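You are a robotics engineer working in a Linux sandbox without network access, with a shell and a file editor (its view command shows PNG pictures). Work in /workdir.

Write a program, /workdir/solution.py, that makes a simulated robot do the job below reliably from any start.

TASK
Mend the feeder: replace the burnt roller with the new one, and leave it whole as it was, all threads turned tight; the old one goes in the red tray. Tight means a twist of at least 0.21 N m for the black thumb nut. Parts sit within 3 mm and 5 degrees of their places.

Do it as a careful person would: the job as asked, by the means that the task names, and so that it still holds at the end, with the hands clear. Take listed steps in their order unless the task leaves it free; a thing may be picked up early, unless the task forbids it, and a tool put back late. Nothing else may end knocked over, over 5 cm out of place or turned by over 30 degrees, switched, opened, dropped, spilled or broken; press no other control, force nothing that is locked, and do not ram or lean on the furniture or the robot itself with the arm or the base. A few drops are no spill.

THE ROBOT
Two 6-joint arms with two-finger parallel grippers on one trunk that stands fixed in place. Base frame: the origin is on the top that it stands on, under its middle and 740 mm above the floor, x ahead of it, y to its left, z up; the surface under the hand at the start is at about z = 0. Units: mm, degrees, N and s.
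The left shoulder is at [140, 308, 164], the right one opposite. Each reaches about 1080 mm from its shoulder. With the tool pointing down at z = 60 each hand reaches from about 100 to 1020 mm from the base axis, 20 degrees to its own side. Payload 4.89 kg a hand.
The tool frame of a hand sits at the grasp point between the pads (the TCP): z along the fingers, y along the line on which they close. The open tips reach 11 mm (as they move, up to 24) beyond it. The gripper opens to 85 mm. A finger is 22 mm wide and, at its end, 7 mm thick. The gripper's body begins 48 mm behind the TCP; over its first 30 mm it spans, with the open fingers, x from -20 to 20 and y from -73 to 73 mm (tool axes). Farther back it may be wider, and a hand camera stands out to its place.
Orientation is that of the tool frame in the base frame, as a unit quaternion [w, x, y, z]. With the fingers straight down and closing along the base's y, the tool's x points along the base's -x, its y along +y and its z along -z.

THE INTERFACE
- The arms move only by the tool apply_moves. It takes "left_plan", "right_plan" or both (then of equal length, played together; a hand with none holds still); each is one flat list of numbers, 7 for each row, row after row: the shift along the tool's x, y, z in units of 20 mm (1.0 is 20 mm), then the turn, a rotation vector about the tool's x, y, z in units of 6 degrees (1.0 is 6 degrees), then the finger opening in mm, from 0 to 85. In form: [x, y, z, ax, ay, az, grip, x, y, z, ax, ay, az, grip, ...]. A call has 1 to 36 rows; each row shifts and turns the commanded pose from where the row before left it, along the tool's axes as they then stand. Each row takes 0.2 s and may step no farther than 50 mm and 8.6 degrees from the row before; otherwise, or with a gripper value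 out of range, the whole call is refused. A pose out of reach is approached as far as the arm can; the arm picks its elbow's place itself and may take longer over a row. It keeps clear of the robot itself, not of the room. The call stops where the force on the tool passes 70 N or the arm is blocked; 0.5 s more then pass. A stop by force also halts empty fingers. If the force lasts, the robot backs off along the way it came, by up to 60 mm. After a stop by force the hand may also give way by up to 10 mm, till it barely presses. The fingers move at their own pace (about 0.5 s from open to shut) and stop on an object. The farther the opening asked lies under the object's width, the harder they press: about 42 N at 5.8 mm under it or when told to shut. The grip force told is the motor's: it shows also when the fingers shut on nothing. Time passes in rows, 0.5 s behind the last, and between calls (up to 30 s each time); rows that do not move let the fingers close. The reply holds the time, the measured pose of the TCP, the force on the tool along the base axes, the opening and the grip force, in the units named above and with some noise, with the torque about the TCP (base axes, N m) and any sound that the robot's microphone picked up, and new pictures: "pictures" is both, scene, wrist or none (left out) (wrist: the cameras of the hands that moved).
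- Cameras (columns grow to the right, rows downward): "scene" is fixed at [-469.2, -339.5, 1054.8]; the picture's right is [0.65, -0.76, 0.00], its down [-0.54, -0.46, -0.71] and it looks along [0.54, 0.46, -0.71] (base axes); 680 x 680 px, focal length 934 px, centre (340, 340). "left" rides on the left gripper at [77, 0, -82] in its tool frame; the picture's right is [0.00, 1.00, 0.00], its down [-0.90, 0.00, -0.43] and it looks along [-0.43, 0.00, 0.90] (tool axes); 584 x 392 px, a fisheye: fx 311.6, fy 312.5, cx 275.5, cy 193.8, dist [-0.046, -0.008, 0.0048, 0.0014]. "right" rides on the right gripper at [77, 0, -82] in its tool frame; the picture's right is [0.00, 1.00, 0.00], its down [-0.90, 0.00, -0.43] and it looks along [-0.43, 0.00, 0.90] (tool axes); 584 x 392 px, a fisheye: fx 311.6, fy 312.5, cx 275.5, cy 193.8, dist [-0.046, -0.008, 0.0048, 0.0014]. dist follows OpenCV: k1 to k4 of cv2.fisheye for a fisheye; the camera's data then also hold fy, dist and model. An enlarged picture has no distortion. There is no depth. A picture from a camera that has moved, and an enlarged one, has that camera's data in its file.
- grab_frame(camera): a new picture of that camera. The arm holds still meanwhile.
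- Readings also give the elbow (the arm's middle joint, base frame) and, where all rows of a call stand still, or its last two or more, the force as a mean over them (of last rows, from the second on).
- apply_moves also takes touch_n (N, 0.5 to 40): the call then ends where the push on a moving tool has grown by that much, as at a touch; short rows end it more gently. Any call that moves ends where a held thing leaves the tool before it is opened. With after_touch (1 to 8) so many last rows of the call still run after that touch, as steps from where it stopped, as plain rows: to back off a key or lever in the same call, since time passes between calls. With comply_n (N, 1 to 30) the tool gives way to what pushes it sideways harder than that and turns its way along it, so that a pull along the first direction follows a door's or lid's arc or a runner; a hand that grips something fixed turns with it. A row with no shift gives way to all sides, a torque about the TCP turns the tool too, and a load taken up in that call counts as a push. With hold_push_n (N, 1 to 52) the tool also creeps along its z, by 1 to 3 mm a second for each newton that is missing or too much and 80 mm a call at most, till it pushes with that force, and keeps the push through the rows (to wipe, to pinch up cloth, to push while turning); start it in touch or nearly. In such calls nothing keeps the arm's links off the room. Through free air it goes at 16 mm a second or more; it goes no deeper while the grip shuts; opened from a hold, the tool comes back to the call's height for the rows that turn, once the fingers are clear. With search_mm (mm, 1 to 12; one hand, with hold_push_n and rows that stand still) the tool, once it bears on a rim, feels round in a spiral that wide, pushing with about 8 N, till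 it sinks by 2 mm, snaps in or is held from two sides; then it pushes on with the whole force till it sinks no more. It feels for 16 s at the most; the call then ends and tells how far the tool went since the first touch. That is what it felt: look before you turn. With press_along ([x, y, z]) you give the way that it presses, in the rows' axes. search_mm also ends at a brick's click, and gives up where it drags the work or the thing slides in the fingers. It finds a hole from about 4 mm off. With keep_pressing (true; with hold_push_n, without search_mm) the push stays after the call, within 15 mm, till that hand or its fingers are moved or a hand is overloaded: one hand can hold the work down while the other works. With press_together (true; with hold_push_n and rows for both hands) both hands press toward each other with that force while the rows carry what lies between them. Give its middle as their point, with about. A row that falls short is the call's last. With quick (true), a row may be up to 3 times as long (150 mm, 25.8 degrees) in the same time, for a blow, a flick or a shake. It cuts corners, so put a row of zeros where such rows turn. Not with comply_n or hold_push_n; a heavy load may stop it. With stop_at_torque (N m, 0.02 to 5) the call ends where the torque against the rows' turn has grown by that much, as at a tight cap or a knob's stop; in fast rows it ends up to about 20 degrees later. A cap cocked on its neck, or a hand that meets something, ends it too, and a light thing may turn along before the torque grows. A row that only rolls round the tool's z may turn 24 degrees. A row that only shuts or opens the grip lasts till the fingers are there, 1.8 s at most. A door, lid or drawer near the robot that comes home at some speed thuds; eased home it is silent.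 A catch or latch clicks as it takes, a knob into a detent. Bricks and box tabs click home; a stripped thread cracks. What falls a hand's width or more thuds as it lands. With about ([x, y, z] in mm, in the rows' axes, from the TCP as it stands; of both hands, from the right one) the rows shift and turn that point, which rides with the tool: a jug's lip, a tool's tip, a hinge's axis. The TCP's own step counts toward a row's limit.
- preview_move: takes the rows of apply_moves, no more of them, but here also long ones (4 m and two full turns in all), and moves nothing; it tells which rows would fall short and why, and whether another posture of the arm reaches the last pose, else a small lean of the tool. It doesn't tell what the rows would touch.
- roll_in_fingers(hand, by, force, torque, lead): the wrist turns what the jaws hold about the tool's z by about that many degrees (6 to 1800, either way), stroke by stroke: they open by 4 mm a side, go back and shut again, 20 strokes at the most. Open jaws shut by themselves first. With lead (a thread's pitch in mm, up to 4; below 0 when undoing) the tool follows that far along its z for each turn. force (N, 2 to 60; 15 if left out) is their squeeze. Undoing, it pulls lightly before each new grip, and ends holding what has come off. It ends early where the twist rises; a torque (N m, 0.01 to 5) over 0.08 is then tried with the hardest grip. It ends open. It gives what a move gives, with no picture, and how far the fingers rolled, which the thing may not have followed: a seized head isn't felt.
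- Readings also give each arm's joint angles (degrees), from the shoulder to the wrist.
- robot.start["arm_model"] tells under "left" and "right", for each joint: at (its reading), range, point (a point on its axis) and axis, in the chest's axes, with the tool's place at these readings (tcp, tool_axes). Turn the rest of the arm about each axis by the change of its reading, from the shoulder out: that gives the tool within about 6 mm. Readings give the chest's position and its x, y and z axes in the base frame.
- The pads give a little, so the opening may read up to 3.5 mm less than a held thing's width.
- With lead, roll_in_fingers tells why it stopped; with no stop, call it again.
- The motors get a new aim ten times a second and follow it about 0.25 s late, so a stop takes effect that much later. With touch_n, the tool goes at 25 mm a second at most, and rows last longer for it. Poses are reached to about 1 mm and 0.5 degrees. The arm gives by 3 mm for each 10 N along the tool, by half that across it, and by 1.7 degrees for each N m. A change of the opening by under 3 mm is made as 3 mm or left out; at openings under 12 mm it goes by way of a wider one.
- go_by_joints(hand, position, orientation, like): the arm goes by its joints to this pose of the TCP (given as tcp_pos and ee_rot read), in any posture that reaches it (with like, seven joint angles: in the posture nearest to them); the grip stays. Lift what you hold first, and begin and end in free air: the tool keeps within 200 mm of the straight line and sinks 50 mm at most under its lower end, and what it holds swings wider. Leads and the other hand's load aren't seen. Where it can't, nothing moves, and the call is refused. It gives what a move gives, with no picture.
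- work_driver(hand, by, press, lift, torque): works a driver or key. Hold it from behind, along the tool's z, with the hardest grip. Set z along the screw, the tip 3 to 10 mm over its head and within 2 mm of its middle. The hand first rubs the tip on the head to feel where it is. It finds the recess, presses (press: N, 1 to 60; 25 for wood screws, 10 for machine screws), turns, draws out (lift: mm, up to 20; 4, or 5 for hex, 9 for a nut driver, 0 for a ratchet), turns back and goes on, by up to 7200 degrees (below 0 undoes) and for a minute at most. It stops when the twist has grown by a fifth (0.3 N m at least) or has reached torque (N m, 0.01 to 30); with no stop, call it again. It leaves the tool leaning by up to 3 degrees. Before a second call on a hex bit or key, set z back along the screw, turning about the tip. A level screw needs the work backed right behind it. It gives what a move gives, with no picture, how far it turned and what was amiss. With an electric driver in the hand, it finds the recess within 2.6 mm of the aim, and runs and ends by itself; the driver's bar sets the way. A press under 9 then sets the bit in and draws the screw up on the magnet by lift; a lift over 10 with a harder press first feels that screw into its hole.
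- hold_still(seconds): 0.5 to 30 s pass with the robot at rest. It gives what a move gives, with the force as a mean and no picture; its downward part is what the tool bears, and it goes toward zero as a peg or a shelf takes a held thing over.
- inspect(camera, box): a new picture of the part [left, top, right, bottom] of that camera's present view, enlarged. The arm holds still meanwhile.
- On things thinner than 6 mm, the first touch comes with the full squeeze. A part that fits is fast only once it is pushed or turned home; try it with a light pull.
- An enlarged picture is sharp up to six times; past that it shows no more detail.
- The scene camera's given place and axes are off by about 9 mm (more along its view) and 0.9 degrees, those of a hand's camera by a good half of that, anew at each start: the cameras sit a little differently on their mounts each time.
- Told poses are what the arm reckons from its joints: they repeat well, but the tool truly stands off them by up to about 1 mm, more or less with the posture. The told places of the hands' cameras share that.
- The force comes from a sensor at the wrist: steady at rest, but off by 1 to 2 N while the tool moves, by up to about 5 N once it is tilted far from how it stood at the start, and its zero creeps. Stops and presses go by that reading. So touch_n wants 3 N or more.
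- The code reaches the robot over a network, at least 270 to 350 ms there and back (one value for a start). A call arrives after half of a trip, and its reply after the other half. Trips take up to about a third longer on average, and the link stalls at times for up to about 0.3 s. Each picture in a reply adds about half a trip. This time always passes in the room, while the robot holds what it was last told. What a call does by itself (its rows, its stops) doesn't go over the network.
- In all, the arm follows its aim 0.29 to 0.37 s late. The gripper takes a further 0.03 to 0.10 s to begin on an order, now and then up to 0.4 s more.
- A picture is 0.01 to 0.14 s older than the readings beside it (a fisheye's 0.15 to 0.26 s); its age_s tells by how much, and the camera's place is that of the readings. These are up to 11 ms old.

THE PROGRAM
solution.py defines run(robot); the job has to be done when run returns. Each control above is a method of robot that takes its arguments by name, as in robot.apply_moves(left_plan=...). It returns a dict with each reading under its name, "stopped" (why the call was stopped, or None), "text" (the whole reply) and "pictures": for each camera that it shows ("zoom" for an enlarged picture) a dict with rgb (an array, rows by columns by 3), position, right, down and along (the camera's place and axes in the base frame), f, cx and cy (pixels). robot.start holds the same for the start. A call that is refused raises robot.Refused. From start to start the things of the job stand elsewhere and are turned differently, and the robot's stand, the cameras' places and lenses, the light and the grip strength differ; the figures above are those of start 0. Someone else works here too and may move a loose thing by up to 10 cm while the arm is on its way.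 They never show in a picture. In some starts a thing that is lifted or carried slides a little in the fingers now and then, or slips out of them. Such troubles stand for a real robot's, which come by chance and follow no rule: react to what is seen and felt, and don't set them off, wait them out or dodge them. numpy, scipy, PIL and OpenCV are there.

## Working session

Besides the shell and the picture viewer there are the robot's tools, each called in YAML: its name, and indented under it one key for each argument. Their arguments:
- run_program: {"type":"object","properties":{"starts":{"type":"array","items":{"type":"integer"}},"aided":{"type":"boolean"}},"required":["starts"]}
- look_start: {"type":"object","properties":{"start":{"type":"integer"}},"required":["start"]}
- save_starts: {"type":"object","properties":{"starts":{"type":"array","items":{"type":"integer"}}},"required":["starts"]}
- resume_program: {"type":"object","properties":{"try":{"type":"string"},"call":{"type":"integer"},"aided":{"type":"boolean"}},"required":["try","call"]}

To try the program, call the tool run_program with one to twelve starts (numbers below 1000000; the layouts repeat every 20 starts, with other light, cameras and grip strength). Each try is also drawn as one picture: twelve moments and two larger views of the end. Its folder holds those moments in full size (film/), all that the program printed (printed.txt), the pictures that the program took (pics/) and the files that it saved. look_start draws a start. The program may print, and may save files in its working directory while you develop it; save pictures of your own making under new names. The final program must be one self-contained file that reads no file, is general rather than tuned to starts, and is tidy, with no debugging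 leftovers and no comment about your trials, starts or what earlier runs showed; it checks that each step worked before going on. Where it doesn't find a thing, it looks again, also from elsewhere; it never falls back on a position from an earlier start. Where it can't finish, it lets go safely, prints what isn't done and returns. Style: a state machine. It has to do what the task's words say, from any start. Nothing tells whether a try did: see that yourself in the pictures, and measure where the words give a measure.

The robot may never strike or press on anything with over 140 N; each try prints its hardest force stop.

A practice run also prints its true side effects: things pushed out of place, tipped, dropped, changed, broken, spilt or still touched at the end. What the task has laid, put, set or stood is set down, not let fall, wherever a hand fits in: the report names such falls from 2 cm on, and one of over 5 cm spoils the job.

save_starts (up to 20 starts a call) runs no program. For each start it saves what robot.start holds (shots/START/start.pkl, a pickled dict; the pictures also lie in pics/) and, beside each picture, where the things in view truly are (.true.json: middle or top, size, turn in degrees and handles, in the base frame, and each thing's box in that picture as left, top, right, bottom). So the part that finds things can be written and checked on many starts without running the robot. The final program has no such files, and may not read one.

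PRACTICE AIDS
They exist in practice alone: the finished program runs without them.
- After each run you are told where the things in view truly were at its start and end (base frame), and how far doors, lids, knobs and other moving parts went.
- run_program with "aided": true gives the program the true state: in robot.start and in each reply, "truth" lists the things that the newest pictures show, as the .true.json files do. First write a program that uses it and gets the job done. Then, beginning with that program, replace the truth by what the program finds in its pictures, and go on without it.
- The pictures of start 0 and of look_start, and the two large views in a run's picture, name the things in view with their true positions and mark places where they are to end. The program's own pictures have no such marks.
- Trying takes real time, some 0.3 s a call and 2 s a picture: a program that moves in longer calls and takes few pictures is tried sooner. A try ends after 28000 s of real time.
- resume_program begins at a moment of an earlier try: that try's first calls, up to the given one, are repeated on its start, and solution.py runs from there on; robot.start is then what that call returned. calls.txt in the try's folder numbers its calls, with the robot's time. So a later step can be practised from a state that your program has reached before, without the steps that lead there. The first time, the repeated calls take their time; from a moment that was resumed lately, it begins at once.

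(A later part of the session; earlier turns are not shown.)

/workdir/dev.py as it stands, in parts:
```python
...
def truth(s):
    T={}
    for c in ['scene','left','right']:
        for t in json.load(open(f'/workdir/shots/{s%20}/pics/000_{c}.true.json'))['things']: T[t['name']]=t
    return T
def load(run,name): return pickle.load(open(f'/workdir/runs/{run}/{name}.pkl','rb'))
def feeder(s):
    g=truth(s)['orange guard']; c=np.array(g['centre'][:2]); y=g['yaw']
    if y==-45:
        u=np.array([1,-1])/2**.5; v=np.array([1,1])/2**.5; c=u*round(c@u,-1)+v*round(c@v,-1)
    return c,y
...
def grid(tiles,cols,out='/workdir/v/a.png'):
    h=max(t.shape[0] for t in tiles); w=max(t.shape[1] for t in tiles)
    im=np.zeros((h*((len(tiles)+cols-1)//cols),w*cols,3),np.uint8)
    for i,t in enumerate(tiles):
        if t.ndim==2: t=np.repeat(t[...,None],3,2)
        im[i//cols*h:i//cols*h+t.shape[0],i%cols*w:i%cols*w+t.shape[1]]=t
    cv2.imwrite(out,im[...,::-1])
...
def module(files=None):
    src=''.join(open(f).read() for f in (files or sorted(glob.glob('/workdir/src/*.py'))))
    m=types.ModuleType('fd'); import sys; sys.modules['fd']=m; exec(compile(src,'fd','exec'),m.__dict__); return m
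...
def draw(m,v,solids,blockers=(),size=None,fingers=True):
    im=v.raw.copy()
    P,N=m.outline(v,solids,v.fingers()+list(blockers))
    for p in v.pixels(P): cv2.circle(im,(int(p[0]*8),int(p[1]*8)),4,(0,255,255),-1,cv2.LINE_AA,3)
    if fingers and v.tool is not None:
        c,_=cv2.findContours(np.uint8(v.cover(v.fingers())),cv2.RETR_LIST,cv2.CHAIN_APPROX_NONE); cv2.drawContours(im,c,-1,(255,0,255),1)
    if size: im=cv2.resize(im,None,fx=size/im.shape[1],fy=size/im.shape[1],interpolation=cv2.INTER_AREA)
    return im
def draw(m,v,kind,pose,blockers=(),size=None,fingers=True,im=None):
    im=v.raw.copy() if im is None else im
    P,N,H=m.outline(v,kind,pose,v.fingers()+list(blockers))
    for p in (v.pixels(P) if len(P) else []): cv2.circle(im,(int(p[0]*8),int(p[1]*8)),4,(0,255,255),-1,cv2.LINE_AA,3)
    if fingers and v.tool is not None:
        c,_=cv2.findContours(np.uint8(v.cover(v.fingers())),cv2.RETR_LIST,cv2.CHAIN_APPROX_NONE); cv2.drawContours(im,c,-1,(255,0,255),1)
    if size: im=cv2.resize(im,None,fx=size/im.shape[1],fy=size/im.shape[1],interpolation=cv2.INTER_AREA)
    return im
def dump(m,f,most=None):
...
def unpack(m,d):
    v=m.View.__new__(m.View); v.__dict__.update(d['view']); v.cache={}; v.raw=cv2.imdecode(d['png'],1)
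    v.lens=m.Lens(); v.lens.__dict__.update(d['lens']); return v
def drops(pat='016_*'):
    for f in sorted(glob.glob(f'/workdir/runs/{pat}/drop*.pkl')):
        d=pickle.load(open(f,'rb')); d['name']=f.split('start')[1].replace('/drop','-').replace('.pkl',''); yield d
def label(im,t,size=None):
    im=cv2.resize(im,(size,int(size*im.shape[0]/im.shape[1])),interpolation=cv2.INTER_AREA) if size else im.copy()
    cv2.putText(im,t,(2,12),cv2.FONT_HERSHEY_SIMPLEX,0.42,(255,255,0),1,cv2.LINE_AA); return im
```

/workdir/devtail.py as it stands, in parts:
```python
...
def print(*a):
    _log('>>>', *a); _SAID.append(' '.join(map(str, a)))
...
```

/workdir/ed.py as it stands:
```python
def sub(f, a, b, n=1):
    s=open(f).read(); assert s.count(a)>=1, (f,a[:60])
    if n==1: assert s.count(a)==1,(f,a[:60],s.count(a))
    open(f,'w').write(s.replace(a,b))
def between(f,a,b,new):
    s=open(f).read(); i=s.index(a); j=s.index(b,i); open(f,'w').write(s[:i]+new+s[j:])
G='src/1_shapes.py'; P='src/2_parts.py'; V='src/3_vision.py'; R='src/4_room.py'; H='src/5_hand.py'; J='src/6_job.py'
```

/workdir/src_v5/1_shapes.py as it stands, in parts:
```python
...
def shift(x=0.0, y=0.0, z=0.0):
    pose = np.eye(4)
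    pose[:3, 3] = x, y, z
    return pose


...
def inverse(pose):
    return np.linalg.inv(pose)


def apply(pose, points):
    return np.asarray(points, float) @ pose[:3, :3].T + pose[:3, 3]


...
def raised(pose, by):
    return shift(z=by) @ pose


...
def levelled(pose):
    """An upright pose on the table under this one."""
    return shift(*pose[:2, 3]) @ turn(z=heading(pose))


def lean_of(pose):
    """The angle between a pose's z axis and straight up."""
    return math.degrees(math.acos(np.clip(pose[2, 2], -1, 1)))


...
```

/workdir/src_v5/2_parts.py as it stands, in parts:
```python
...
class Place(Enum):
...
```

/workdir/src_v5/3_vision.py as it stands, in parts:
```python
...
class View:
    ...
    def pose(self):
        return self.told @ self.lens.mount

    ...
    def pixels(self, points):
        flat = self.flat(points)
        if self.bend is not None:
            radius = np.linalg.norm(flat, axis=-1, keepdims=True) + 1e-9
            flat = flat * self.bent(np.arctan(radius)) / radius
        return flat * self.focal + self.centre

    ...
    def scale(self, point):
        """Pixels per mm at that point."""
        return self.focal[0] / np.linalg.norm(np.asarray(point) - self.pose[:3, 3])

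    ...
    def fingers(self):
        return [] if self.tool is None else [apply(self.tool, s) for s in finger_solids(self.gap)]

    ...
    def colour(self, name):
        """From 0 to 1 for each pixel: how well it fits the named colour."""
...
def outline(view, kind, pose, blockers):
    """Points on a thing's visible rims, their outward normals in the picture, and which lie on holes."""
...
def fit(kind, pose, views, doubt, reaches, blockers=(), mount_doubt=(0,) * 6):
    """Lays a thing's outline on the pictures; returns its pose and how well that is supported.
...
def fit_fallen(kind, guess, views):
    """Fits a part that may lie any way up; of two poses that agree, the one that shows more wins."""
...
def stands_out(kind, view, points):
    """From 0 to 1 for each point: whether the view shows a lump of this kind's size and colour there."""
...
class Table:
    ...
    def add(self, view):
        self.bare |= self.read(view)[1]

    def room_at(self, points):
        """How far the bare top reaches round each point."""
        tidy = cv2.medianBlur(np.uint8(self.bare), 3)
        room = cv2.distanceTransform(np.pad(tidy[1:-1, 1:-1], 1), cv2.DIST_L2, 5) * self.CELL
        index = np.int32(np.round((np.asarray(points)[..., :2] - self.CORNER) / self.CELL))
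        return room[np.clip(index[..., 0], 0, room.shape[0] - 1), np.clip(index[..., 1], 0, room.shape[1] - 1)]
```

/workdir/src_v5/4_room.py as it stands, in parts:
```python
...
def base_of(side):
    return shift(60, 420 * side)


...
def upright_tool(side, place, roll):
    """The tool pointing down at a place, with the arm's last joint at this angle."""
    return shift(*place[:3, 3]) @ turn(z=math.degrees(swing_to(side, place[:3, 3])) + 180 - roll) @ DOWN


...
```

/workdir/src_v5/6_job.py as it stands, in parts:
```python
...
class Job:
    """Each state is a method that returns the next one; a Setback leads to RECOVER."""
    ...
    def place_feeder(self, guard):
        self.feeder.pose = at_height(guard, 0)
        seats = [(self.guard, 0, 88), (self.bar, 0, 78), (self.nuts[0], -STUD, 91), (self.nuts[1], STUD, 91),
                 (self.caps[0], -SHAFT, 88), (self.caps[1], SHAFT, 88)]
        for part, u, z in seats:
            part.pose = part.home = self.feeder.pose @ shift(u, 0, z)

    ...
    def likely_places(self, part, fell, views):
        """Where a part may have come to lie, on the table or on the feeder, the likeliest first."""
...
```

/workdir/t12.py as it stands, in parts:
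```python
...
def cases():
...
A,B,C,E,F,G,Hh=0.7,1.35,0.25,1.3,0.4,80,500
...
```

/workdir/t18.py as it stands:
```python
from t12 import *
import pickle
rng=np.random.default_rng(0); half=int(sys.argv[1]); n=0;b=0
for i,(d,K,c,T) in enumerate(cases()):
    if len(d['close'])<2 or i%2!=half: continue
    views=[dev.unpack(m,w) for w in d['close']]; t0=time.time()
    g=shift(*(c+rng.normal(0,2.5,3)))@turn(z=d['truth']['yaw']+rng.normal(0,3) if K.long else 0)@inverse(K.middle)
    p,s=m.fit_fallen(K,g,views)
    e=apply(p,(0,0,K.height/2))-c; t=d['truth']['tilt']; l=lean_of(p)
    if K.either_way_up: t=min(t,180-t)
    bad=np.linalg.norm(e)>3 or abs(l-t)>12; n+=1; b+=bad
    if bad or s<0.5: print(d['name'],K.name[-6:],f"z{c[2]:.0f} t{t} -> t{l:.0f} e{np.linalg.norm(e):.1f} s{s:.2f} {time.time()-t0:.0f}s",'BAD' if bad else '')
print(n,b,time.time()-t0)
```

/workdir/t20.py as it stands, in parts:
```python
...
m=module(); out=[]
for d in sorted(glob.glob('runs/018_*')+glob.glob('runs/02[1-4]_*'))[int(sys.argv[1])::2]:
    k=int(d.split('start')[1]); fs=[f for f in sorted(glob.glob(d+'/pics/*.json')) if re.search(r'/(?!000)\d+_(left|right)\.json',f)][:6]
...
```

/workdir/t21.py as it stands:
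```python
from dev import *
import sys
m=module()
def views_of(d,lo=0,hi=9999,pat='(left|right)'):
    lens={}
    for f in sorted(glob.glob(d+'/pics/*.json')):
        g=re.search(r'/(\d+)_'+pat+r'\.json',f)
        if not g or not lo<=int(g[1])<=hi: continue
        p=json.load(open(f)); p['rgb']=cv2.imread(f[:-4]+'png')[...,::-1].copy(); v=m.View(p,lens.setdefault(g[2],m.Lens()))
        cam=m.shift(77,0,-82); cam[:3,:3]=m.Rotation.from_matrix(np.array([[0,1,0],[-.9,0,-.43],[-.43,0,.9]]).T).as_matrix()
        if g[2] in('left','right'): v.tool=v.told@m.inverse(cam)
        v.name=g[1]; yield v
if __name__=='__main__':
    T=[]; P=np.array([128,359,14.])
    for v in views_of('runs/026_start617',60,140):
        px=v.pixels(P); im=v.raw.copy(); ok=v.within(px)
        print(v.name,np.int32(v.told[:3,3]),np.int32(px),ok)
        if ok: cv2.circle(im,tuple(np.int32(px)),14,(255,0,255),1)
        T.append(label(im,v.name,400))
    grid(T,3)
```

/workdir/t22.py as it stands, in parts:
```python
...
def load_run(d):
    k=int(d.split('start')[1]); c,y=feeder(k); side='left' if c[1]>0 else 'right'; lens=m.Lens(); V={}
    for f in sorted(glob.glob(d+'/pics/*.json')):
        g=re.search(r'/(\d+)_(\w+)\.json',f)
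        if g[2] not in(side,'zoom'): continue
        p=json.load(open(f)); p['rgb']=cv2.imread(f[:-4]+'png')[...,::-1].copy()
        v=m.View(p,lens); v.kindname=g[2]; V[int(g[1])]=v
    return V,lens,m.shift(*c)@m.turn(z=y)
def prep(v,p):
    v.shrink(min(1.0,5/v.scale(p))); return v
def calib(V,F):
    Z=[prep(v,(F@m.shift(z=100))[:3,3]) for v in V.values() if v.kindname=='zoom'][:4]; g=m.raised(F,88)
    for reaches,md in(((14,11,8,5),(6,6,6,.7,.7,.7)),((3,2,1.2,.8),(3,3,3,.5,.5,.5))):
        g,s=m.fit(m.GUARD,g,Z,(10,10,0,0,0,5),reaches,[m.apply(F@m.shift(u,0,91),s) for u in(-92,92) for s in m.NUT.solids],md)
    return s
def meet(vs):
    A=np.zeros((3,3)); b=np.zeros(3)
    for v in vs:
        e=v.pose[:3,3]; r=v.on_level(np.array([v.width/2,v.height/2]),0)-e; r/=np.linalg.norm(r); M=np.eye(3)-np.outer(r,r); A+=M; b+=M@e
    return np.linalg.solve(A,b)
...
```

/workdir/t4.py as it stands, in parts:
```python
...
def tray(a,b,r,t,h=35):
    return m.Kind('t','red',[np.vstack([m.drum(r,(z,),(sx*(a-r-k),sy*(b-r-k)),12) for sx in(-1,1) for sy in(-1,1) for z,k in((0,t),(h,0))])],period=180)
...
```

```bash
cd /workdir && cat t12.py | head -30; grep -n "def levelled" -A4 src/1_shapes.py; grep -h EXAMINE runs/02[23]_*/log.txt | awk '{print $2,$3}' | sort | uniq -c | sort -rn | head; grep -h EXAMINE runs/023_start420/log.txt | head -3
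cat > t23.py <<'E'
from t22 import *
import os
out=[]
for d in sorted(glob.glob('runs/018_*')+glob.glob('runs/02[1-46]_*'))[int(sys.argv[1])::2]:
    V,lens,F=load_run(d); ks=sorted(V); pairs=[]
    for a,b in zip(ks[:-1],ks[1:]):
        if a>40 and b-a<=5 and V[a].kindname==V[b].kindname=='zoom' and np.linalg.norm(V[a].pose[:3,3]-V[b].pose[:3,3])>118:
            p=meet([V[a],V[b]]); r=[np.linalg.norm(v.pose[:3,3]-p) for v in(V[a],V[b])]
            if max(abs(x-245) for x in r)<25 and max(np.abs(v.pixels(p)-v.width/2).max()/v.width for v in(V[a],V[b]))<0.06: pairs.append((a,b))
    if not pairs: continue
    s=calib(V,F)
    if s<0.6: print(d,'calib',s); continue
    for a,b in pairs:
        vs=[V[a],V[b]]; p=meet(vs); [prep(v,p) for v in vs]
        out.append(dict(name=d.split('/')[1].replace('_start','-')+f'-{a}',p=p,views=[dict(view={k:x for k,x in v.__dict__.items() if k not in('cache','lens','raw')},png=cv2.imencode('.png',v.raw)[1],lens=lens.__dict__) for v in vs]))
pickle.dump(out,open(f'v/pairs{sys.argv[1]}.pkl','wb')); print(len(out))
E
python3 t23.py 0 & python3 t23.py 1; wait
```

```text
import dev,sys,time,numpy as np,cv2,re,glob,collections
m=dev.module(); from fd import *
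KINDS={k.name:k for k in m.__dict__.values() if isinstance(k,m.Kind)}
COLLARS={'201':(324,-121,6),'204':(245,-150,29),'205':(304,-102,6),'207':(362,-195,16),'209':(276,-214,24),'210':(161,-6,6),'213':(195,34,6),'214':(340,-247,38),'216':(237,45,24),'217':(130,-283,6)}
def cases():
    prev=collections.defaultdict(dict)
    for d in dev.drops():
        K=KINDS[d['kind']]; run=d['name'][:3]
        if K is COLLAR: d['truth']=dict(centre=COLLARS[run],tilt=-1,yaw=0); d['close']=[]
        T=[]
        for i,(n,pl,pose,home) in enumerate(d['things']):
            t=m.Thing(KINDS[n],m.Place[pl]); t.pose,t.home=prev[run].get(i,pose),home; T.append(t)
        t=d['truth']; c=np.array(t['centre'],float)
        prev[run][d['index']]=shift(*c)@turn(z=t['yaw'])@shift(z=-K.height/2)
        T[d['index']].place=Place.LOST; T[d['index']].pose=d['fell']
        if c[2]>-10 and d['name']!='216-5': yield d,K,c,T
def likely_places(kind, views, fell, feeder, obstacles):
    radius, height = kind.width / 2, (kind.width + kind.height) / 4
    grid = block(*[np.arange(-320, 321, 4)] * 2, (0,)) + (*fell[:2, 3], 0)
    local = np.abs(apply(inverse(feeder), grid))
    points = np.vstack([grid + (0, 0, height), *(grid[(local[:, 0] < u) & (local[:, 1] < v)] + (0, 0, z + kind.height / 2)
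                                               for u, v, z in ((125, 55, 18), (108, 24, 90), (46, 24, 112)))])
    points = points[distances(np.pad(points, ((0, 0), (0, 1))), obstacles) > 0.35 * min(kind.width, kind.height)]
    ring = drum(radius, (0,), sides=16)[:, :2]
    scores = []
    for view in views:
        pixels = view.pixels(points)
        spokes = (view.focal[0] / np.linalg.norm(points - view.pose[:3, 3], axis=1))[:, None, None] * ring
        inner, outer = pixels[:, None] + A * spokes, pixels[:, None] + B * spokes
        member, green = view.colour(kind.colour), view.colour('green')
81:def levelled(pose):
82-    """An upright pose on the table under this one."""
83-    return shift(*pose[:2, 3]) @ turn(z=heading(pose))
84-
85-
     37 thumb nut
     26 bridge bar
     17 burnt roller
      4 new roller
      3 guard [45,
      3 guard [-1,
      3 collar [24,
      3 cap [-66,
      3 cap [-148,
      2 guard [6,
   EXAMINE guard [-1, 95, 12] True TABLE [-1, 94, 12] 0 truth [([-1, 94, 12], 0)]
   EXAMINE cap [1, 152, 7] True AWKWARD [-1, 147, 8] 176 truth [([-2, 147, 7], 180), ([22, 0, 95], 0)]
   EXAMINE cap [211, 50, 7] True AWKWARD [210, 50, 8] 176 truth [([210, 50, 7], 180), ([22, 0, 95], 0)]
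74
66
```

```bash
cd /workdir && cat > t24.py <<'E'
from t22 import *
P=sorted(sum((pickle.load(open(f'v/pairs{i}.pkl','rb')) for i in(0,1)),[]),key=lambda d:d['name'])
def kind_of(vs,p):
    v=vs[0]; span=v.width/v.scale(p)
    if span>150: return None
    c=(slice(int(v.height*.38),int(v.height*.62)),)*2
    ks=[m.NEW_ROLLER,m.OLD_ROLLER] if span>82 else [m.NUT,m.CAP,m.COLLAR]
    s=[np.mean([w.colour(k.colour)[c].mean() for w in vs]) for k in ks]
    if ks[0] is m.NUT and s[1]>0.2: return m.CAP
    if ks[0] is m.NUT and s[2]>0.2: return m.COLLAR
    return ks[int(np.argmax(s))] if max(s)>0.3 else None
def each():
    for d in P:
        vs=[unpack(m,w) for w in d['views']]; K=kind_of(vs,d['p'])
        if K is not None: yield d,K,vs
if __name__=='__main__':
    res={}
    for i,(d,K,vs) in enumerate(each()):
        if i%2!=int(sys.argv[1]): continue
        p=d['p'].copy()
        if p[2]<14: p[2]=(K.width+K.height)/4
        pose,s=m.fit_fallen(K,m.shift(*p)@m.inverse(K.middle),vs); res[d['name']]=(pose,s)
    pickle.dump(res,open(f'v/old{sys.argv[1]}.pkl','wb'))
E
time (python3 t24.py 0 & python3 t24.py 1; wait)
cat > t25.py <<'E'
from t24 import *
old={**pickle.load(open('v/old0.pkl','rb')),**pickle.load(open('v/old1.pkl','rb'))}; T=[]
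for d,K,vs in each():
    pose,s=old[d['name']]; l=m.lean_of(pose); z=(pose@K.middle)[2,3]
    if s<0.4: continue
    f=-1
    if l<50:
        q,f=m.fit(K,m.levelled(pose@K.middle),vs,(3,3,0,0,0,10 if K.period else 0),(3,2,1.2,.8))
        print(d['name'],K.name[-6:],f'l{l:.0f} dz{z-K.height/2:.1f} s{s:.2f} foot{f:.2f}')
    if K is m.CAP: T+=[label(draw(m,v,K,pose,fingers=False),f"{d['name'][4:]} l{l:.0f}",150) for v in vs]
grid(T,8)
E
python3 t25.py
```

```text
021-337-271 collar l1 dz0.0 s0.94 foot0.93
022-402-166 cap l2 dz87.9 s0.92 foot0.26
022-402-216 cap l30 dz18.7 s0.93 foot0.29
022-404-214 collar l20 dz20.2 s0.69 foot0.35
022-404-321 roller l0 dz0.1 s0.95 foot0.95
022-404-376 roller l0 dz0.1 s0.96 foot0.96
022-404-442 collar l2 dz-0.1 s0.94 foot0.93
022-404-466 collar l1 dz-0.1 s0.90 foot0.92
022-404-586 mb nut l1 dz0.6 s0.92 foot0.93
022-405-228 mb nut l1 dz1.0 s0.96 foot0.93
022-405-303 cap l2 dz0.7 s0.90 foot0.88
022-405-462 roller l0 dz0.5 s1.00 foot1.00
022-405-581 cap l3 dz0.9 s0.95 foot0.95
022-409-221 collar l1 dz18.3 s0.88 foot0.25
022-409-387 cap l2 dz19.1 s0.98 foot0.33
022-409-465 mb nut l1 dz0.8 s0.96 foot0.94
022-409-564 collar l8 dz1.9 s0.64 foot0.49
022-409-623 mb nut l1 dz1.2 s0.96 foot0.95
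022-417-400 roller l0 dz-0.4 s0.99 foot0.97
022-417-563 cap l2 dz0.0 s0.96 foot0.96
022-417-677 mb nut l1 dz0.3 s0.92 foot0.94
023-420-244 cap l2 dz1.3 s0.92 foot0.94
023-427-384 cap l19 dz2.0 s0.84 foot0.92
023-427-446 roller l0 dz0.3 s0.96 foot0.96
023-428-78 mb nut l0 dz0.5 s0.93 foot0.95
023-431-224 roller l0 dz-0.2 s0.97 foot0.96
023-431-249 roller l0 dz0.1 s0.99 foot0.99
023-431-323 collar l0 dz65.6 s0.89 foot0.13
023-431-629 mb nut l2 dz-0.1 s0.93 foot0.93
023-434-247 collar l0 dz0.3 s0.91 foot0.91
023-434-85 mb nut l0 dz0.9 s0.96 foot0.95
024-501-297 cap l1 dz1.1 s0.96 foot0.96
024-505-421 mb nut l0 dz0.5 s0.91 foot0.90
024-506-273 collar l2 dz0.8 s0.91 foot0.93
024-508-431 collar l25 dz3.5 s0.54 foot0.47
024-508-493 mb nut l0 dz0.2 s0.90 foot0.91
024-518-372 collar l0 dz-0.1 s0.93 foot0.93
024-518-623 mb nut l0 dz0.7 s0.95 foot0.96
024-519-354 mb nut l1 dz-0.2 s0.95 foot0.95
026-604-282 collar l1 dz0.1 s0.92 foot0.92
026-607-249 roller l0 dz0.2 s1.00 foot1.00
026-615-258 collar l12 dz0.2 s0.87 foot0.89
026-618-267 roller l0 dz0.4 s1.00 foot1.00
026-618-566 mb nut l1 dz0.8 s0.97 foot0.97
026-619-245 roller l0 dz0.4 s0.98 foot0.97
real	2m49.939s
user	5m13.178s
sys	0m0.796s
```

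View /workdir/v/a.png

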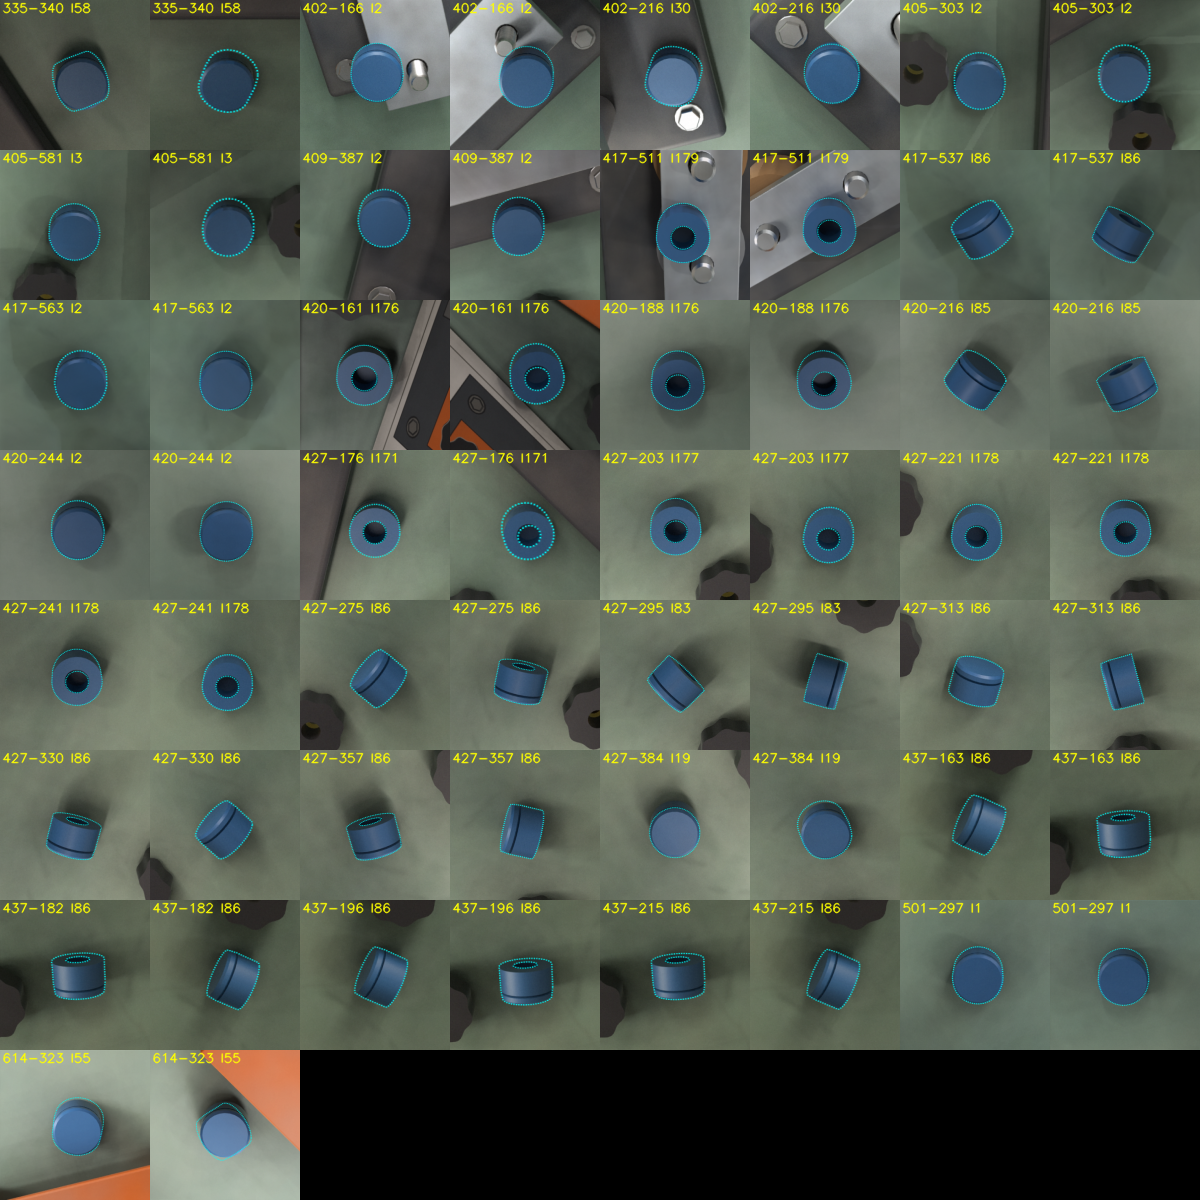

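```bash
cd /workdir && cat > t26.py <<'E'
from t24 import *
import t12
def cands(kind,guess,views):
    turn=m.turn
    ways=[turn(y=lean)@turn(z=yaw) for lean in(0,180) for yaw in range(0,kind.period or 1,15)]+[turn(z=yaw)@turn(y=lean) for lean in(45,90,135) for yaw in range(0,360,45)]
    spin=15 if kind.period else 0; out=[]
    n=lambda p:sum(len(m.outline(v,kind,p,v.fingers())[0]) for v in views)
    for w in ways:
        r=m.fit(kind,guess@kind.middle@w@m.inverse(kind.middle),views,(8,8,8,15,15,spin),(8,6,4,3,2))
        f=m.fit(kind,r[0],views,(2,2,2,8,8,spin),(2,1.2,.8)); out.append(((*r,n(r[0])),(*f,n(f[0]))))
    return out
def all_cases():
    for d,K,vs in each():
        p=d['p'].copy()
        if p[2]<14: p[2]=(K.width+K.height)/4
        yield d['name'],K,p,vs,None
    rng=np.random.default_rng(0)
    for d,K,c,T in t12.cases():
        K=[k for k in m.__dict__.values() if isinstance(k,m.Kind) and k.name==K.name][0]
        if len(d['close'])>=2 and not K.long: yield '016-'+d['name'],K,c+rng.normal(0,2.5,3),[unpack(m,w) for w in d['close']],(c,d['truth']['tilt'])
    V,lens,F=load_run('runs/026_start614'); calib(V,F)
    for a,b,t in((357,360,90),(383,386,180),(410,413,90),(436,439,0)):
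        vs=[V[a],V[b]]; p=meet(vs); [prep(v,p) for v in vs]; p[2]=9; yield f'026-614-{a}',m.CAP,p,vs,(None,t)
if __name__=='__main__':
    res={}
    for i,(name,K,p,vs,t) in enumerate(all_cases()):
        if i%2==int(sys.argv[1]): res[name]=(K.name,t,cands(K,m.shift(*p)@m.inverse(K.middle),vs))
    pickle.dump(res,open(f'v/c{sys.argv[1]}.pkl','wb')); print(len(res))
E
time (python3 t26.py 0 & python3 t26.py 1; wait)
cat > t27.py <<'E'
from dev import *
m=module(); C={**pickle.load(open('v/c0.pkl','rb')),**pickle.load(open('v/c1.pkl','rb'))}
KS={k.name:k for k in m.__dict__.values() if isinstance(k,m.Kind)}
def pick(c,w):
    ev=lambda r:(2*r[1]-1)*r[2]*(1-w*abs(np.sin(np.radians(2*m.lean_of(r[0])))))
    return max((f for r,f in sorted(c,key=lambda x:ev(x[0]))[-8:]),key=ev)
if __name__=='__main__':
  for n in sorted(C):
    k,t,c=C[n]; K=KS[k]; R=[pick(c,w) for w in(0,.15,.3,.5)]
    L=[m.lean_of(r[0]) for r in R]
    if K.either_way_up: L=[min(l,180-l) for l in L]
    odd=min(abs(L[0]-a) for a in(0,90,180))>12
    if max(r[1] for r in R)>0.45 and (np.ptp(L)>6 or odd): print(n,k[-6:],t and t[1],' | '.join(f'l{l:.0f} s{r[1]:.2f} z{(r[0]@K.middle)[2,3]:.0f}' for l,r in zip(L,R)))
E
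python3 t27.py
```

```text
83
84
016-200-4 cap 180 l168 s0.78 z27 | l168 s0.78 z27 | l179 s0.76 z26 | l179 s0.76 z26
016-204-5 cap 86 l77 s0.86 z11 | l85 s0.86 z11 | l85 s0.86 z11 | l85 s0.86 z11
016-209-1 mb nut 132 l133 s0.90 z19 | l133 s0.90 z19 | l133 s0.90 z19 | l133 s0.90 z19
016-213-4 cap 0 l19 s0.83 z9 | l19 s0.83 z9 | l19 s0.83 z9 | l19 s0.83 z9
016-213-5 cap 0 l39 s0.77 z25 | l39 s0.77 z25 | l39 s0.77 z25 | l108 s0.68 z28
016-216-4 cap 0 l19 s0.80 z9 | l19 s0.80 z9 | l19 s0.80 z9 | l19 s0.80 z9
016-216-9 roller 31 l31 s1.00 z31 | l31 s1.00 z31 | l31 s1.00 z31 | l31 s1.00 z31
016-217-9 roller 132 l49 s0.99 z32 | l49 s0.99 z32 | l49 s0.99 z32 | l49 s0.99 z32
021-335-340 cap None l58 s0.82 z9 | l14 s0.83 z9 | l14 s0.83 z9 | l14 s0.83 z9
022-402-216 cap None l30 s0.93 z26 | l3 s0.91 z25 | l3 s0.91 z25 | l3 s0.91 z25
022-404-214 collar None l20 s0.69 z26 | l1 s0.93 z24 | l1 s0.93 z24 | l1 s0.93 z24
022-405-102 collar None l66 s0.64 z11 | l66 s0.64 z11 | l66 s0.64 z11 | l66 s0.64 z11
022-405-82 collar None l58 s0.62 z4 | l58 s0.62 z4 | l58 s0.62 z4 | l64 s0.60 z11
022-416-123 mb nut None l93 s0.48 z14 | l93 s0.48 z14 | l93 s0.48 z14 | l60 s0.45 z14
023-427-384 cap None l19 s0.84 z9 | l19 s0.84 z9 | l19 s0.84 z9 | l14 s0.83 z9
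024-508-431 collar None l25 s0.54 z9 | l25 s0.54 z9 | l25 s0.54 z9 | l85 s0.53 z13
024-518-564 collar None l64 s0.63 z11 | l57 s0.61 z8 | l57 s0.61 z8 | l66 s0.56 z10
026-614-323 cap None l55 s0.83 z9 | l21 s0.83 z8 | l21 s0.83 z8 | l21 s0.83 z8
026-614-436 cap 0 l13 s0.86 z9 | l13 s0.86 z9 | l13 s0.86 z9 | l13 s0.86 z9
026-618-487 mb nut None l120 s0.57 z32 | l120 s0.57 z32 | l120 s0.57 z32 | l120 s0.57 z32
026-618-506 collar None l66 s0.70 z11 | l66 s0.70 z11 | l66 s0.67 z11 | l66 s0.70 z11
real	7m18.695s
user	13m12.153s
sys	0m1.714s
```

```bash
cd /workdir && cat > t28.py <<'E'
from t26 import *
import t27
res={}
for name,K,p,vs,t in all_cases():
    if name not in t27.C: continue
    guess=m.shift(*p)@m.inverse(K.middle); spin=15 if K.period else 0; out=[]
    n=lambda p:sum(len(m.outline(v,K,p,v.fingers())[0]) for v in vs)
    for lean in(0,180):
        r=m.fit(K,guess@K.middle@m.turn(y=lean)@m.inverse(K.middle),vs,(8,8,8,0,0,spin),(8,6,4,3,2,1.2,.8)); out.append((*r,n(r[0])))
    res[name]=out
    for w in(.25,):
        ev=lambda r:(2*r[1]-1)*r[2]*(1-w*abs(np.sin(np.radians(2*m.lean_of(r[0])))))
        a=t27.pick(t27.C[name][2],w); b=max([a,*out],key=ev); la,lb=m.lean_of(a[0]),m.lean_of(b[0])
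        if K.either_way_up: la,lb=min(la,180-la),min(lb,180-lb)
        if b[1]>.45 and (abs(la-lb)>5 or min(abs(lb-x) for x in(0,90,180))>10): print(name,K.name[-6:],t and t[1],f'l{la:.0f} s{a[1]:.2f} -> l{lb:.0f} s{b[1]:.2f} z{(b[0]@K.middle)[2,3]:.1f} | locked s{out[0][1]:.2f} ev {ev(out[0]):.0f} vs {ev(a):.0f}')
E
time python3 t28.py
```

```text
021-335-340 cap None l14 s0.83 -> l0 s0.85 z7.9 | locked s0.85 ev 95 vs 77
022-405-102 collar None l66 s0.64 -> l66 s0.64 z11.2 | locked s0.44 ev -22 vs 41
022-405-82 collar None l58 s0.62 -> l58 s0.62 z3.9 | locked s0.31 ev -61 vs 27
023-427-176 cap None l171 s0.94 -> l180 s0.91 z7.4 | locked s0.89 ev 97 vs 143
023-427-384 cap None l19 s0.84 -> l0 s0.95 z7.5 | locked s0.95 ev 163 vs 104
024-508-431 collar None l25 s0.54 -> l25 s0.54 z9.5 | locked s0.45 ev -18 vs 13
024-518-564 collar None l57 s0.61 -> l57 s0.61 z7.6 | locked s0.49 ev -3 vs 29
026-614-323 cap None l21 s0.83 -> l0 s0.97 z7.5 | locked s0.97 ev 180 vs 105
026-615-258 collar None l12 s0.87 -> l0 s0.89 z6.2 | locked s0.89 ev 137 vs 116
026-618-487 mb nut None l120 s0.57 -> l120 s0.57 z32.2 | locked s0.39 ev -51 vs 31
026-618-506 collar None l66 s0.67 -> l0 s0.69 z7.2 | locked s0.68 ev 51 vs 38
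016-209-1 mb nut 132 l133 s0.90 -> l133 s0.90 z18.6 | locked s0.56 ev 39 vs 248
016-213-4 cap 0 l19 s0.83 -> l19 s0.83 z9.1 | locked s0.61 ev 41 vs 104
016-213-5 cap 0 l39 s0.77 -> l39 s0.77 z25.3 | locked s0.61 ev 41 vs 78
016-216-4 cap 0 l19 s0.80 -> l0 s0.93 z7.9 | locked s0.93 ev 162 vs 96
016-216-9 roller 31 l31 s1.00 -> l31 s1.00 z31.5 | locked s0.25 ev -304 vs 467
016-217-9 roller 132 l49 s0.99 -> l49 s0.99 z32.0 | locked s0.18 ev -386 vs 454
026-614-436 cap 0 l13 s0.86 -> l0 s0.97 z7.7 | locked s0.97 ev 182 vs 121
real	1m1.556s
user	0m58.125s
sys	0m1.182s
```

```bash
cd /workdir && python3 - <<'E'
from ed import *
between(V,'def fit_fallen(','    if kind.either_way_up and lean_of','''def fit_fallen(kind, guess, views):
    """Fits a part that may lie any way up; of poses that agree, one that shows more or lies flat wins."""
    def evidence(result):
        pose, support = result
        shown = sum(len(outline(view, kind, pose, view.fingers())[0]) for view in views)
        return (2 * support - 1) * shown * (1 - 0.25 * abs(math.sin(math.radians(2 * lean_of(pose)))))

    ways = [turn()] + [turn(y=8 * side) for side in (-1, 1)]
    if not kind.long:
        ways = [turn(y=lean) @ turn(z=yaw) for lean in (0, 180) for yaw in range(0, kind.period or 1, 15)]
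        ways += [turn(z=yaw) @ turn(y=lean) for lean in (45, 90, 135) for yaw in range(0, 360, 45)]
    spin = 15 if kind.period else 0
    rough = [fit(kind, guess @ kind.middle @ way @ inverse(kind.middle), views, (8, 8, 8, 15, 15, spin),
                 (8, 6, 4, 3, 2)) for way in ways]
    fine = [fit(kind, pose, views, (2, 2, 2, 8, 8, spin), (2, 1.2, 0.8))
            for pose, _ in sorted(rough, key=evidence)[-8:]]
    upright = fit(kind, guess, views, (8, 8, 8, 0, 0, spin), (8, 6, 4, 3, 2, 1.2, 0.8))
    pose, support = max([*fine, upright], key=evidence)
''')
E
python3 - <<'E'
from dev import *
import collections
m=module(); n=collections.Counter()
for d in drops():
    t=d['truth']
    if not t or 'centre' not in t: print(d['name'],d['kind'],'no truth'); continue
    c=np.array(t['centre']); r=np.abs(c[:2]-d['fell'][:2,3]).max(); n[d['kind']]+=1
    k=int(d['name'][:3]); f,y=feeder(k); uv=m.apply(m.inverse(m.shift(*f)@m.turn(z=y)),c)
    if (r>200 or c[2]<-10 or (t['tilt']>60 and 'ar' in d['kind'][-4:] and d['kind']!='collar')) and d['kind']!='collar': print(d['name'],d['kind'],np.int32(c),'uv',np.int32(uv[:2]),f'r{r:.0f}',t['tilt'])
print(n)
E
(python3 t18.py 0 & python3 t18.py 1; wait) 2>&1 | tail -30
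```

```text
200-5 cap [-804  376 -729] uv [ -126 -1074] r1062 86
201-6 bridge bar [ 194 -301    5] uv [ 50 -95] r55 180
201-9 new roller [ -12 -240   23] uv [-138 -198] r250 85
204-2 thumb nut [  41 -298    9] uv [ 147 -229] r215 180
204-3 guard [  63 -129   12] uv [ -21 -206] r176 180
204-6 bridge bar [359 -74   5] uv [-75  89] r86 180
205-6 bridge bar [ 189 -240    5] uv [-10 -81] r50 180
207-2 thumb nut [-240  147   15] uv [-673  -85] r603 90
207-6 bridge bar [ 358 -205    5] uv [-1 88] r63 180
207-8 burnt roller [ 551 -356   24] uv [241 117] r225 0
209-6 bridge bar [263 -50  20] uv [-78 130] r97 172
209-8 burnt roller [ 178 -449   24] uv [ 143 -211] r212 0
210-4 cap [ 495 -144    7] uv [ 94 224] r216 180
210-6 bridge bar [345 -66   5] uv [16 75] r35 180
210-9 new roller [-817 -513 -718] uv [  462 -1087] r1082 90
213-2 thumb nut [ 783 1279 -726] uv [-1228   513] r1311 90
214-8 burnt roller [ 133 -142   24] uv [-205  -26] r208 180
216-3 guard [502  20  12] uv [ 30 232] r203 180
216-7 collar no truth
217-6 bridge bar [ 352 -236   18] uv [-13  82] r79 173
Counter({'thumb nut': 24, 'cap': 24, 'burnt roller': 10, 'new roller': 10, 'bridge bar': 9, 'collar': 9, 'guard': 5})
204-3 guard z12 t180 -> t1 e21.5 s0.59 1s BAD
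209-6 ge bar z20 t172 -> t8 e2.0 s0.65 1s BAD
210-6 ge bar z5 t180 -> t0 e1.6 s0.53 1s BAD
213-4 cap z7 t0 -> t15 e3.2 s0.83 2s BAD
216-8 roller z42 t0 -> t45 e2.8 s0.28 3s BAD
217-6 ge bar z18 t173 -> t8 e1.6 s0.82 1s BAD
30 6 3.622605323791504
202-1 mb nut z15 t90 -> t18 e5.6 s0.60 5s BAD
204-6 ge bar z5 t180 -> t0 e0.2 s0.53 1s BAD
205-1 mb nut z27 t180 -> t80 e8.4 s0.49 4s BAD
205-6 ge bar z5 t180 -> t0 e1.1 s0.53 0s BAD
207-6 ge bar z5 t180 -> t0 e0.9 s0.53 1s BAD
213-5 cap z25 t0 -> t39 e2.1 s0.77 2s BAD
216-3 guard z12 t180 -> t0 e21.6 s0.59 1s BAD
32 7 2.8703558444976807
```

```bash
cd /workdir && sed -n 60,140p src/4_room.py; grep -n "def surroundings" -A16 src/5_hand.py; grep -n "def ranked" -A22 src/5_hand.py
```

```text
    tip = tip_reach(gap)
    balls = [(82, 0, -94, 26), (55, 0, -112, 18), (-50, 0, -102, 30), (0, 0, -105, 45),
             (0, 0, -140, 46), (0, 0, -175, 48), (0, 0, -210, 48)]
    for side in (-1, 1):
        balls += [(x, side * (gap / 2 + 4), tip - z, 4.5) for x in (-7, 7) for z in (4.5, 14, 26)]
        balls += [(0, side * (gap / 2 + 8), tip - z, 8) for z in (13, 26)]
        balls += [(0, side * (gap / 2 + 16), tip - 50, 19), (0, side * 18, -70, 24),
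                  (0, side * 50, -66, 24), (0, side * 48, -90, 24)]
    return np.array(balls, float)


def height_over_table(balls):
    return (balls[:, 2] - balls[:, 3]).min()


def load_balls(kind):
    radius = kind.width / 2
    end = kind.length / 2 - radius
    return np.vstack([beads((-end, 0, z), (end, 0, z), radius + 2, 9 if kind.long else 1)
                      for z in (0.35 * kind.height, 0.65 * kind.height)])


def base_of(side):
    return shift(60, 420 * side)


def swing_to(side, wrist):
    """The heading of the arm on this side (1 left, -1 right) when its wrist is at that point."""
    x, y = wrist[:2] - base_of(side)[:2, 3]
    return math.atan2(y, x) + side * math.asin(min(1.0, 133.5 / math.hypot(x, y)))


def upright_tool(side, place, roll):
    """The tool pointing down at a place, with the arm's last joint at this angle."""
    return shift(*place[:3, 3]) @ turn(z=math.degrees(swing_to(side, place[:3, 3])) + 180 - roll) @ DOWN


def posture(side, tool):
    """How the arm stands for a pose of its tool; None if it cannot reach it."""
    shoulder, axis = apply(base_of(side), (0, 0, 164)), tool[:3, 2]
    wrist = tool[:3, 3] - 242 * axis
    if math.hypot(*(wrist - shoulder)[:2]) < 150:
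        return None
    swing = swing_to(side, wrist)
    ahead = np.array([math.cos(swing), math.sin(swing), 0])
    inward = side * np.array([ahead[1], -ahead[0], 0])
    back = side * np.cross(axis, inward)
    back /= np.linalg.norm(back)
    knuckle = wrist + 99.7 * back
    out, up = (knuckle - shoulder) @ ahead, (knuckle - shoulder)[2]
    span = math.hypot(out, up)
    roll = math.degrees(math.atan2(np.cross(back, tool[:3, 0]) @ axis, back @ tool[:3, 0]))
    if not 122 < span < UPPER_ARM + FOREARM - 15 or abs(swing) > 2.9 or abs(roll) > ROLL_LIMIT + 4:
        return None
    rise = math.atan2(up, out) + math.acos((UPPER_ARM ** 2 + span ** 2 - FOREARM ** 2) / (2 * UPPER_ARM * span))
    elbow = shoulder + UPPER_ARM * (math.cos(rise) * ahead + [0, 0, math.sin(rise)])
    return Posture(math.degrees(swing), roll, span, (shoulder - 60 * inward, shoulder + 205 * inward),
                   (shoulder + 138 * inward, elbow + 138 * inward),
                   (elbow + 7 * inward, knuckle - 126.5 * inward), (knuckle, wrist))


def own_obstacles(side, stance):
    """The parts of an arm that its own hand could meet."""
    foot = base_of(side)[:3, 3]
    return [rod(foot, foot + (0, 0, 110), 76), rod(*stance.housing, 72), rod(*stance.upper_arm, 68)]


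def arm_balls(stance):
    return np.vstack([beads(*stance.upper_arm, 62, 6)[1:], beads(*stance.forearm, 55, 6),
                      beads(stance.forearm[1], stance.wrist[0], 55, 3), beads(*stance.wrist, 55, 2)])


def sweep(side, start, goal, bulge):
    """Poses that swing round the arm's base, rather than cut across it, and unwind the wrist."""
    def polar(pose):
        stance, local = posture(side, pose), inverse(base_of(side)) @ pose
        azimuth = stance.swing + wrap(math.degrees(math.atan2(local[1, 3], local[0, 3])) - stance.swing)
        local = turn(z=-azimuth) @ local
        lean = np.cross((0, 0, -1), local[:3, 2])
        lean *= (180 - lean_of(local)) / (np.linalg.norm(lean) + 1e-9)
        yaw = heading(turn(*-lean) @ local)
111:    def surroundings(self, skip=()):
112-        """Everything but this arm, its load, and the things in skip."""
113-        obstacles = list(TRUNK)
114-        for thing in self.things:
115-            stands_alone = thing.place not in (Place.FEEDER, Place.HAND, Place.LOST)
116-            if stands_alone and thing.pose is not None and thing not in skip:
117-                obstacles += obstacles_of(thing)
118-        stance = posture(self.other.side, self.other.aim)
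119-        if stance:
120-            obstacles += own_obstacles(self.other.side, stance)
121-            obstacles += [rod(*stance.forearm, 65), rod(stance.forearm[1], stance.wrist[0], 65),
122-                          rod(*apply(self.other.aim, [(0, 0, 25), (0, 0, -300)]), 110)]
123-        return obstacles
124-
125-    def clearance(self, tool, obstacles, gap=None):
126-        """How much room the arm, the hand and its load have in this pose; below 0 they have none."""
127-        stance = posture(self.side, tool)
182:    def ranked(self, tools, gap=None, obstacles=None):
183-        """Those of the poses that are clear, also from above, the roomiest and nearest first."""
184-        obstacles, now, merits = obstacles or self.surroundings(), posture(self.side, self.aim), []
185-        for tool in tools:
186-            room = min(self.clearance(pose, obstacles, gap) for pose in (tool, hover(tool, 45), hover(tool)))
187-            if room > 0 and abs(roll := posture(self.side, tool).roll) < ROLL_LIMIT - 8:
188-                merits.append((min(room, 20) - 0.04 * abs(roll - (now.roll if now else 0)), tool))
189-        return [tool for _, tool in sorted(merits, key=lambda merit: -merit[0])]
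190-
191-    def go_above(self, tools, height=90.0):
192-        """Hovers over the first of the poses that is well within reach, and returns it; else None."""
193-        for tool in itertools.islice(tools, 30):
194-            if self.travel(hover(tool, height), [*line(hover(tool, height), tool), raised(tool, -7)]):
195-                return tool
196-        return None
197-
198-    # Looking
199-
200-    def look(self):
201-        picture = self.robot.grab_frame(camera=self.name)["pictures"][self.name]
202-        return View(picture, self.lens, self.pose, self.gap)
203-
204-    def zoom(self, solids, margin=12.0):
```

```bash
cd /workdir && cat > t29.py <<'E'
from t22 import *
import itertools,types
d='runs/026_start617'; k=617; c,y=feeder(k); F=m.shift(*c)@m.turn(z=y); T=truth(k)
early=[v for v in views_of(d,1,40)]; wide=list(views_of(d,60,135))
class R:
    Refused=Exception; start=pickle.load(open(f'shots/{k%20}/start.pkl','rb'))
J=m.Job(R); J.place_feeder(m.raised(F,88)); J.hand=J.hands[1]
P=lambda t:m.shift(*t['centre'][:2])@m.turn(z=t['yaw'])
J.leaflet.pose=P(T['leaflet']); J.tray.pose=P(T['red tray']); J.new.pose=P(T['new roller']); J.wall.pose=F@m.shift(y=450)
J.hand.other.aim=m.upright_tool(1,m.base_of(1)@m.turn(z=30)@m.shift(340,0,560),0)
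for v in early+wide: J.table.add(v)
part=J.nuts[0]; part.place=m.Place.LOST
room=J.table.room_at(J.table.cells); im=np.dstack([np.uint8(J.table.bare)*120]*3); 
for K in(m.NUT,m.CAP,m.COLLAR,m.OLD_ROLLER):
  part.kind=K
  for end in(-520,520):
    G=[g@K.middle for g in itertools.islice(J.likely_places(part,F@m.shift(end),wide),4)]
    print(K.name,end,[(np.int32(g[:3,3]).tolist(),round(float(np.sort([m.stands_out(K,v,g[None,:3,3]) for v in wide],axis=0)[-2:].mean()),2),int(J.table.room_at(g[:3,3]))) for g in G])
print(np.sort([m.stands_out(m.NUT,v,np.array([[128,359,14.]])) for v in wide],axis=0).ravel())
cv2.imwrite('v/a.png',cv2.resize(im[::-1,::-1],None,fx=3,fy=3,interpolation=0))
E
python3 t29.py
```

```text
thumb nut -520 [([129, 362, 11], 0.52, 42), ([233, 134, 11], 0.35, 20), ([-34, 74, 11], 0.41, 30), ([261, 122, 11], 0.28, 14)]
thumb nut 520 [([90, -462, 11], 0.51, 129), ([270, -562, 11], 0.36, 0), ([218, -534, 11], 0.32, 0), ([10, -462, 11], 0.31, 80)]
cap -520 [([253, 130, 9], 0.35, 20), ([221, 138, 9], 0.3, 31), ([125, 358, 9], 0.28, 42), ([265, 74, 9], 0.24, 14)]
cap 520 [([274, -566, 9], 0.31, 0), ([210, -530, 9], 0.33, 0), ([230, -542, 9], 0.26, 0), ([86, -466, 9], 0.28, 123)]
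collar -520 [([233, 142, 9], 0.29, 30), ([261, 130, 9], 0.27, 21), ([121, 362, 9], 0.27, 35), ([261, 70, 9], 0.27, 10)]
collar 520 [([266, -562, 9], 0.32, 0), ([210, -530, 9], 0.33, 0), ([242, -566, 9], 0.28, 14), ([218, -554, 9], 0.25, 0)]
burnt roller -520 [([261, 58, 22], 0.43, 20), ([-46, 98, 22], 0.42, 20), ([573, -10, 22], 0.45, 41), ([-50, 522, 22], 0.43, 0)]
burnt roller 520 [([274, -554, 22], 0.58, 0), ([226, -526, 22], 0.55, 0), ([262, -454, 22], 0.5, 0), ([294, -486, 22], 0.45, 0)]
[0.         0.         0.         0.         0.         0.
 0.01599609 0.18891332 0.38530856 0.5023726 ]
```

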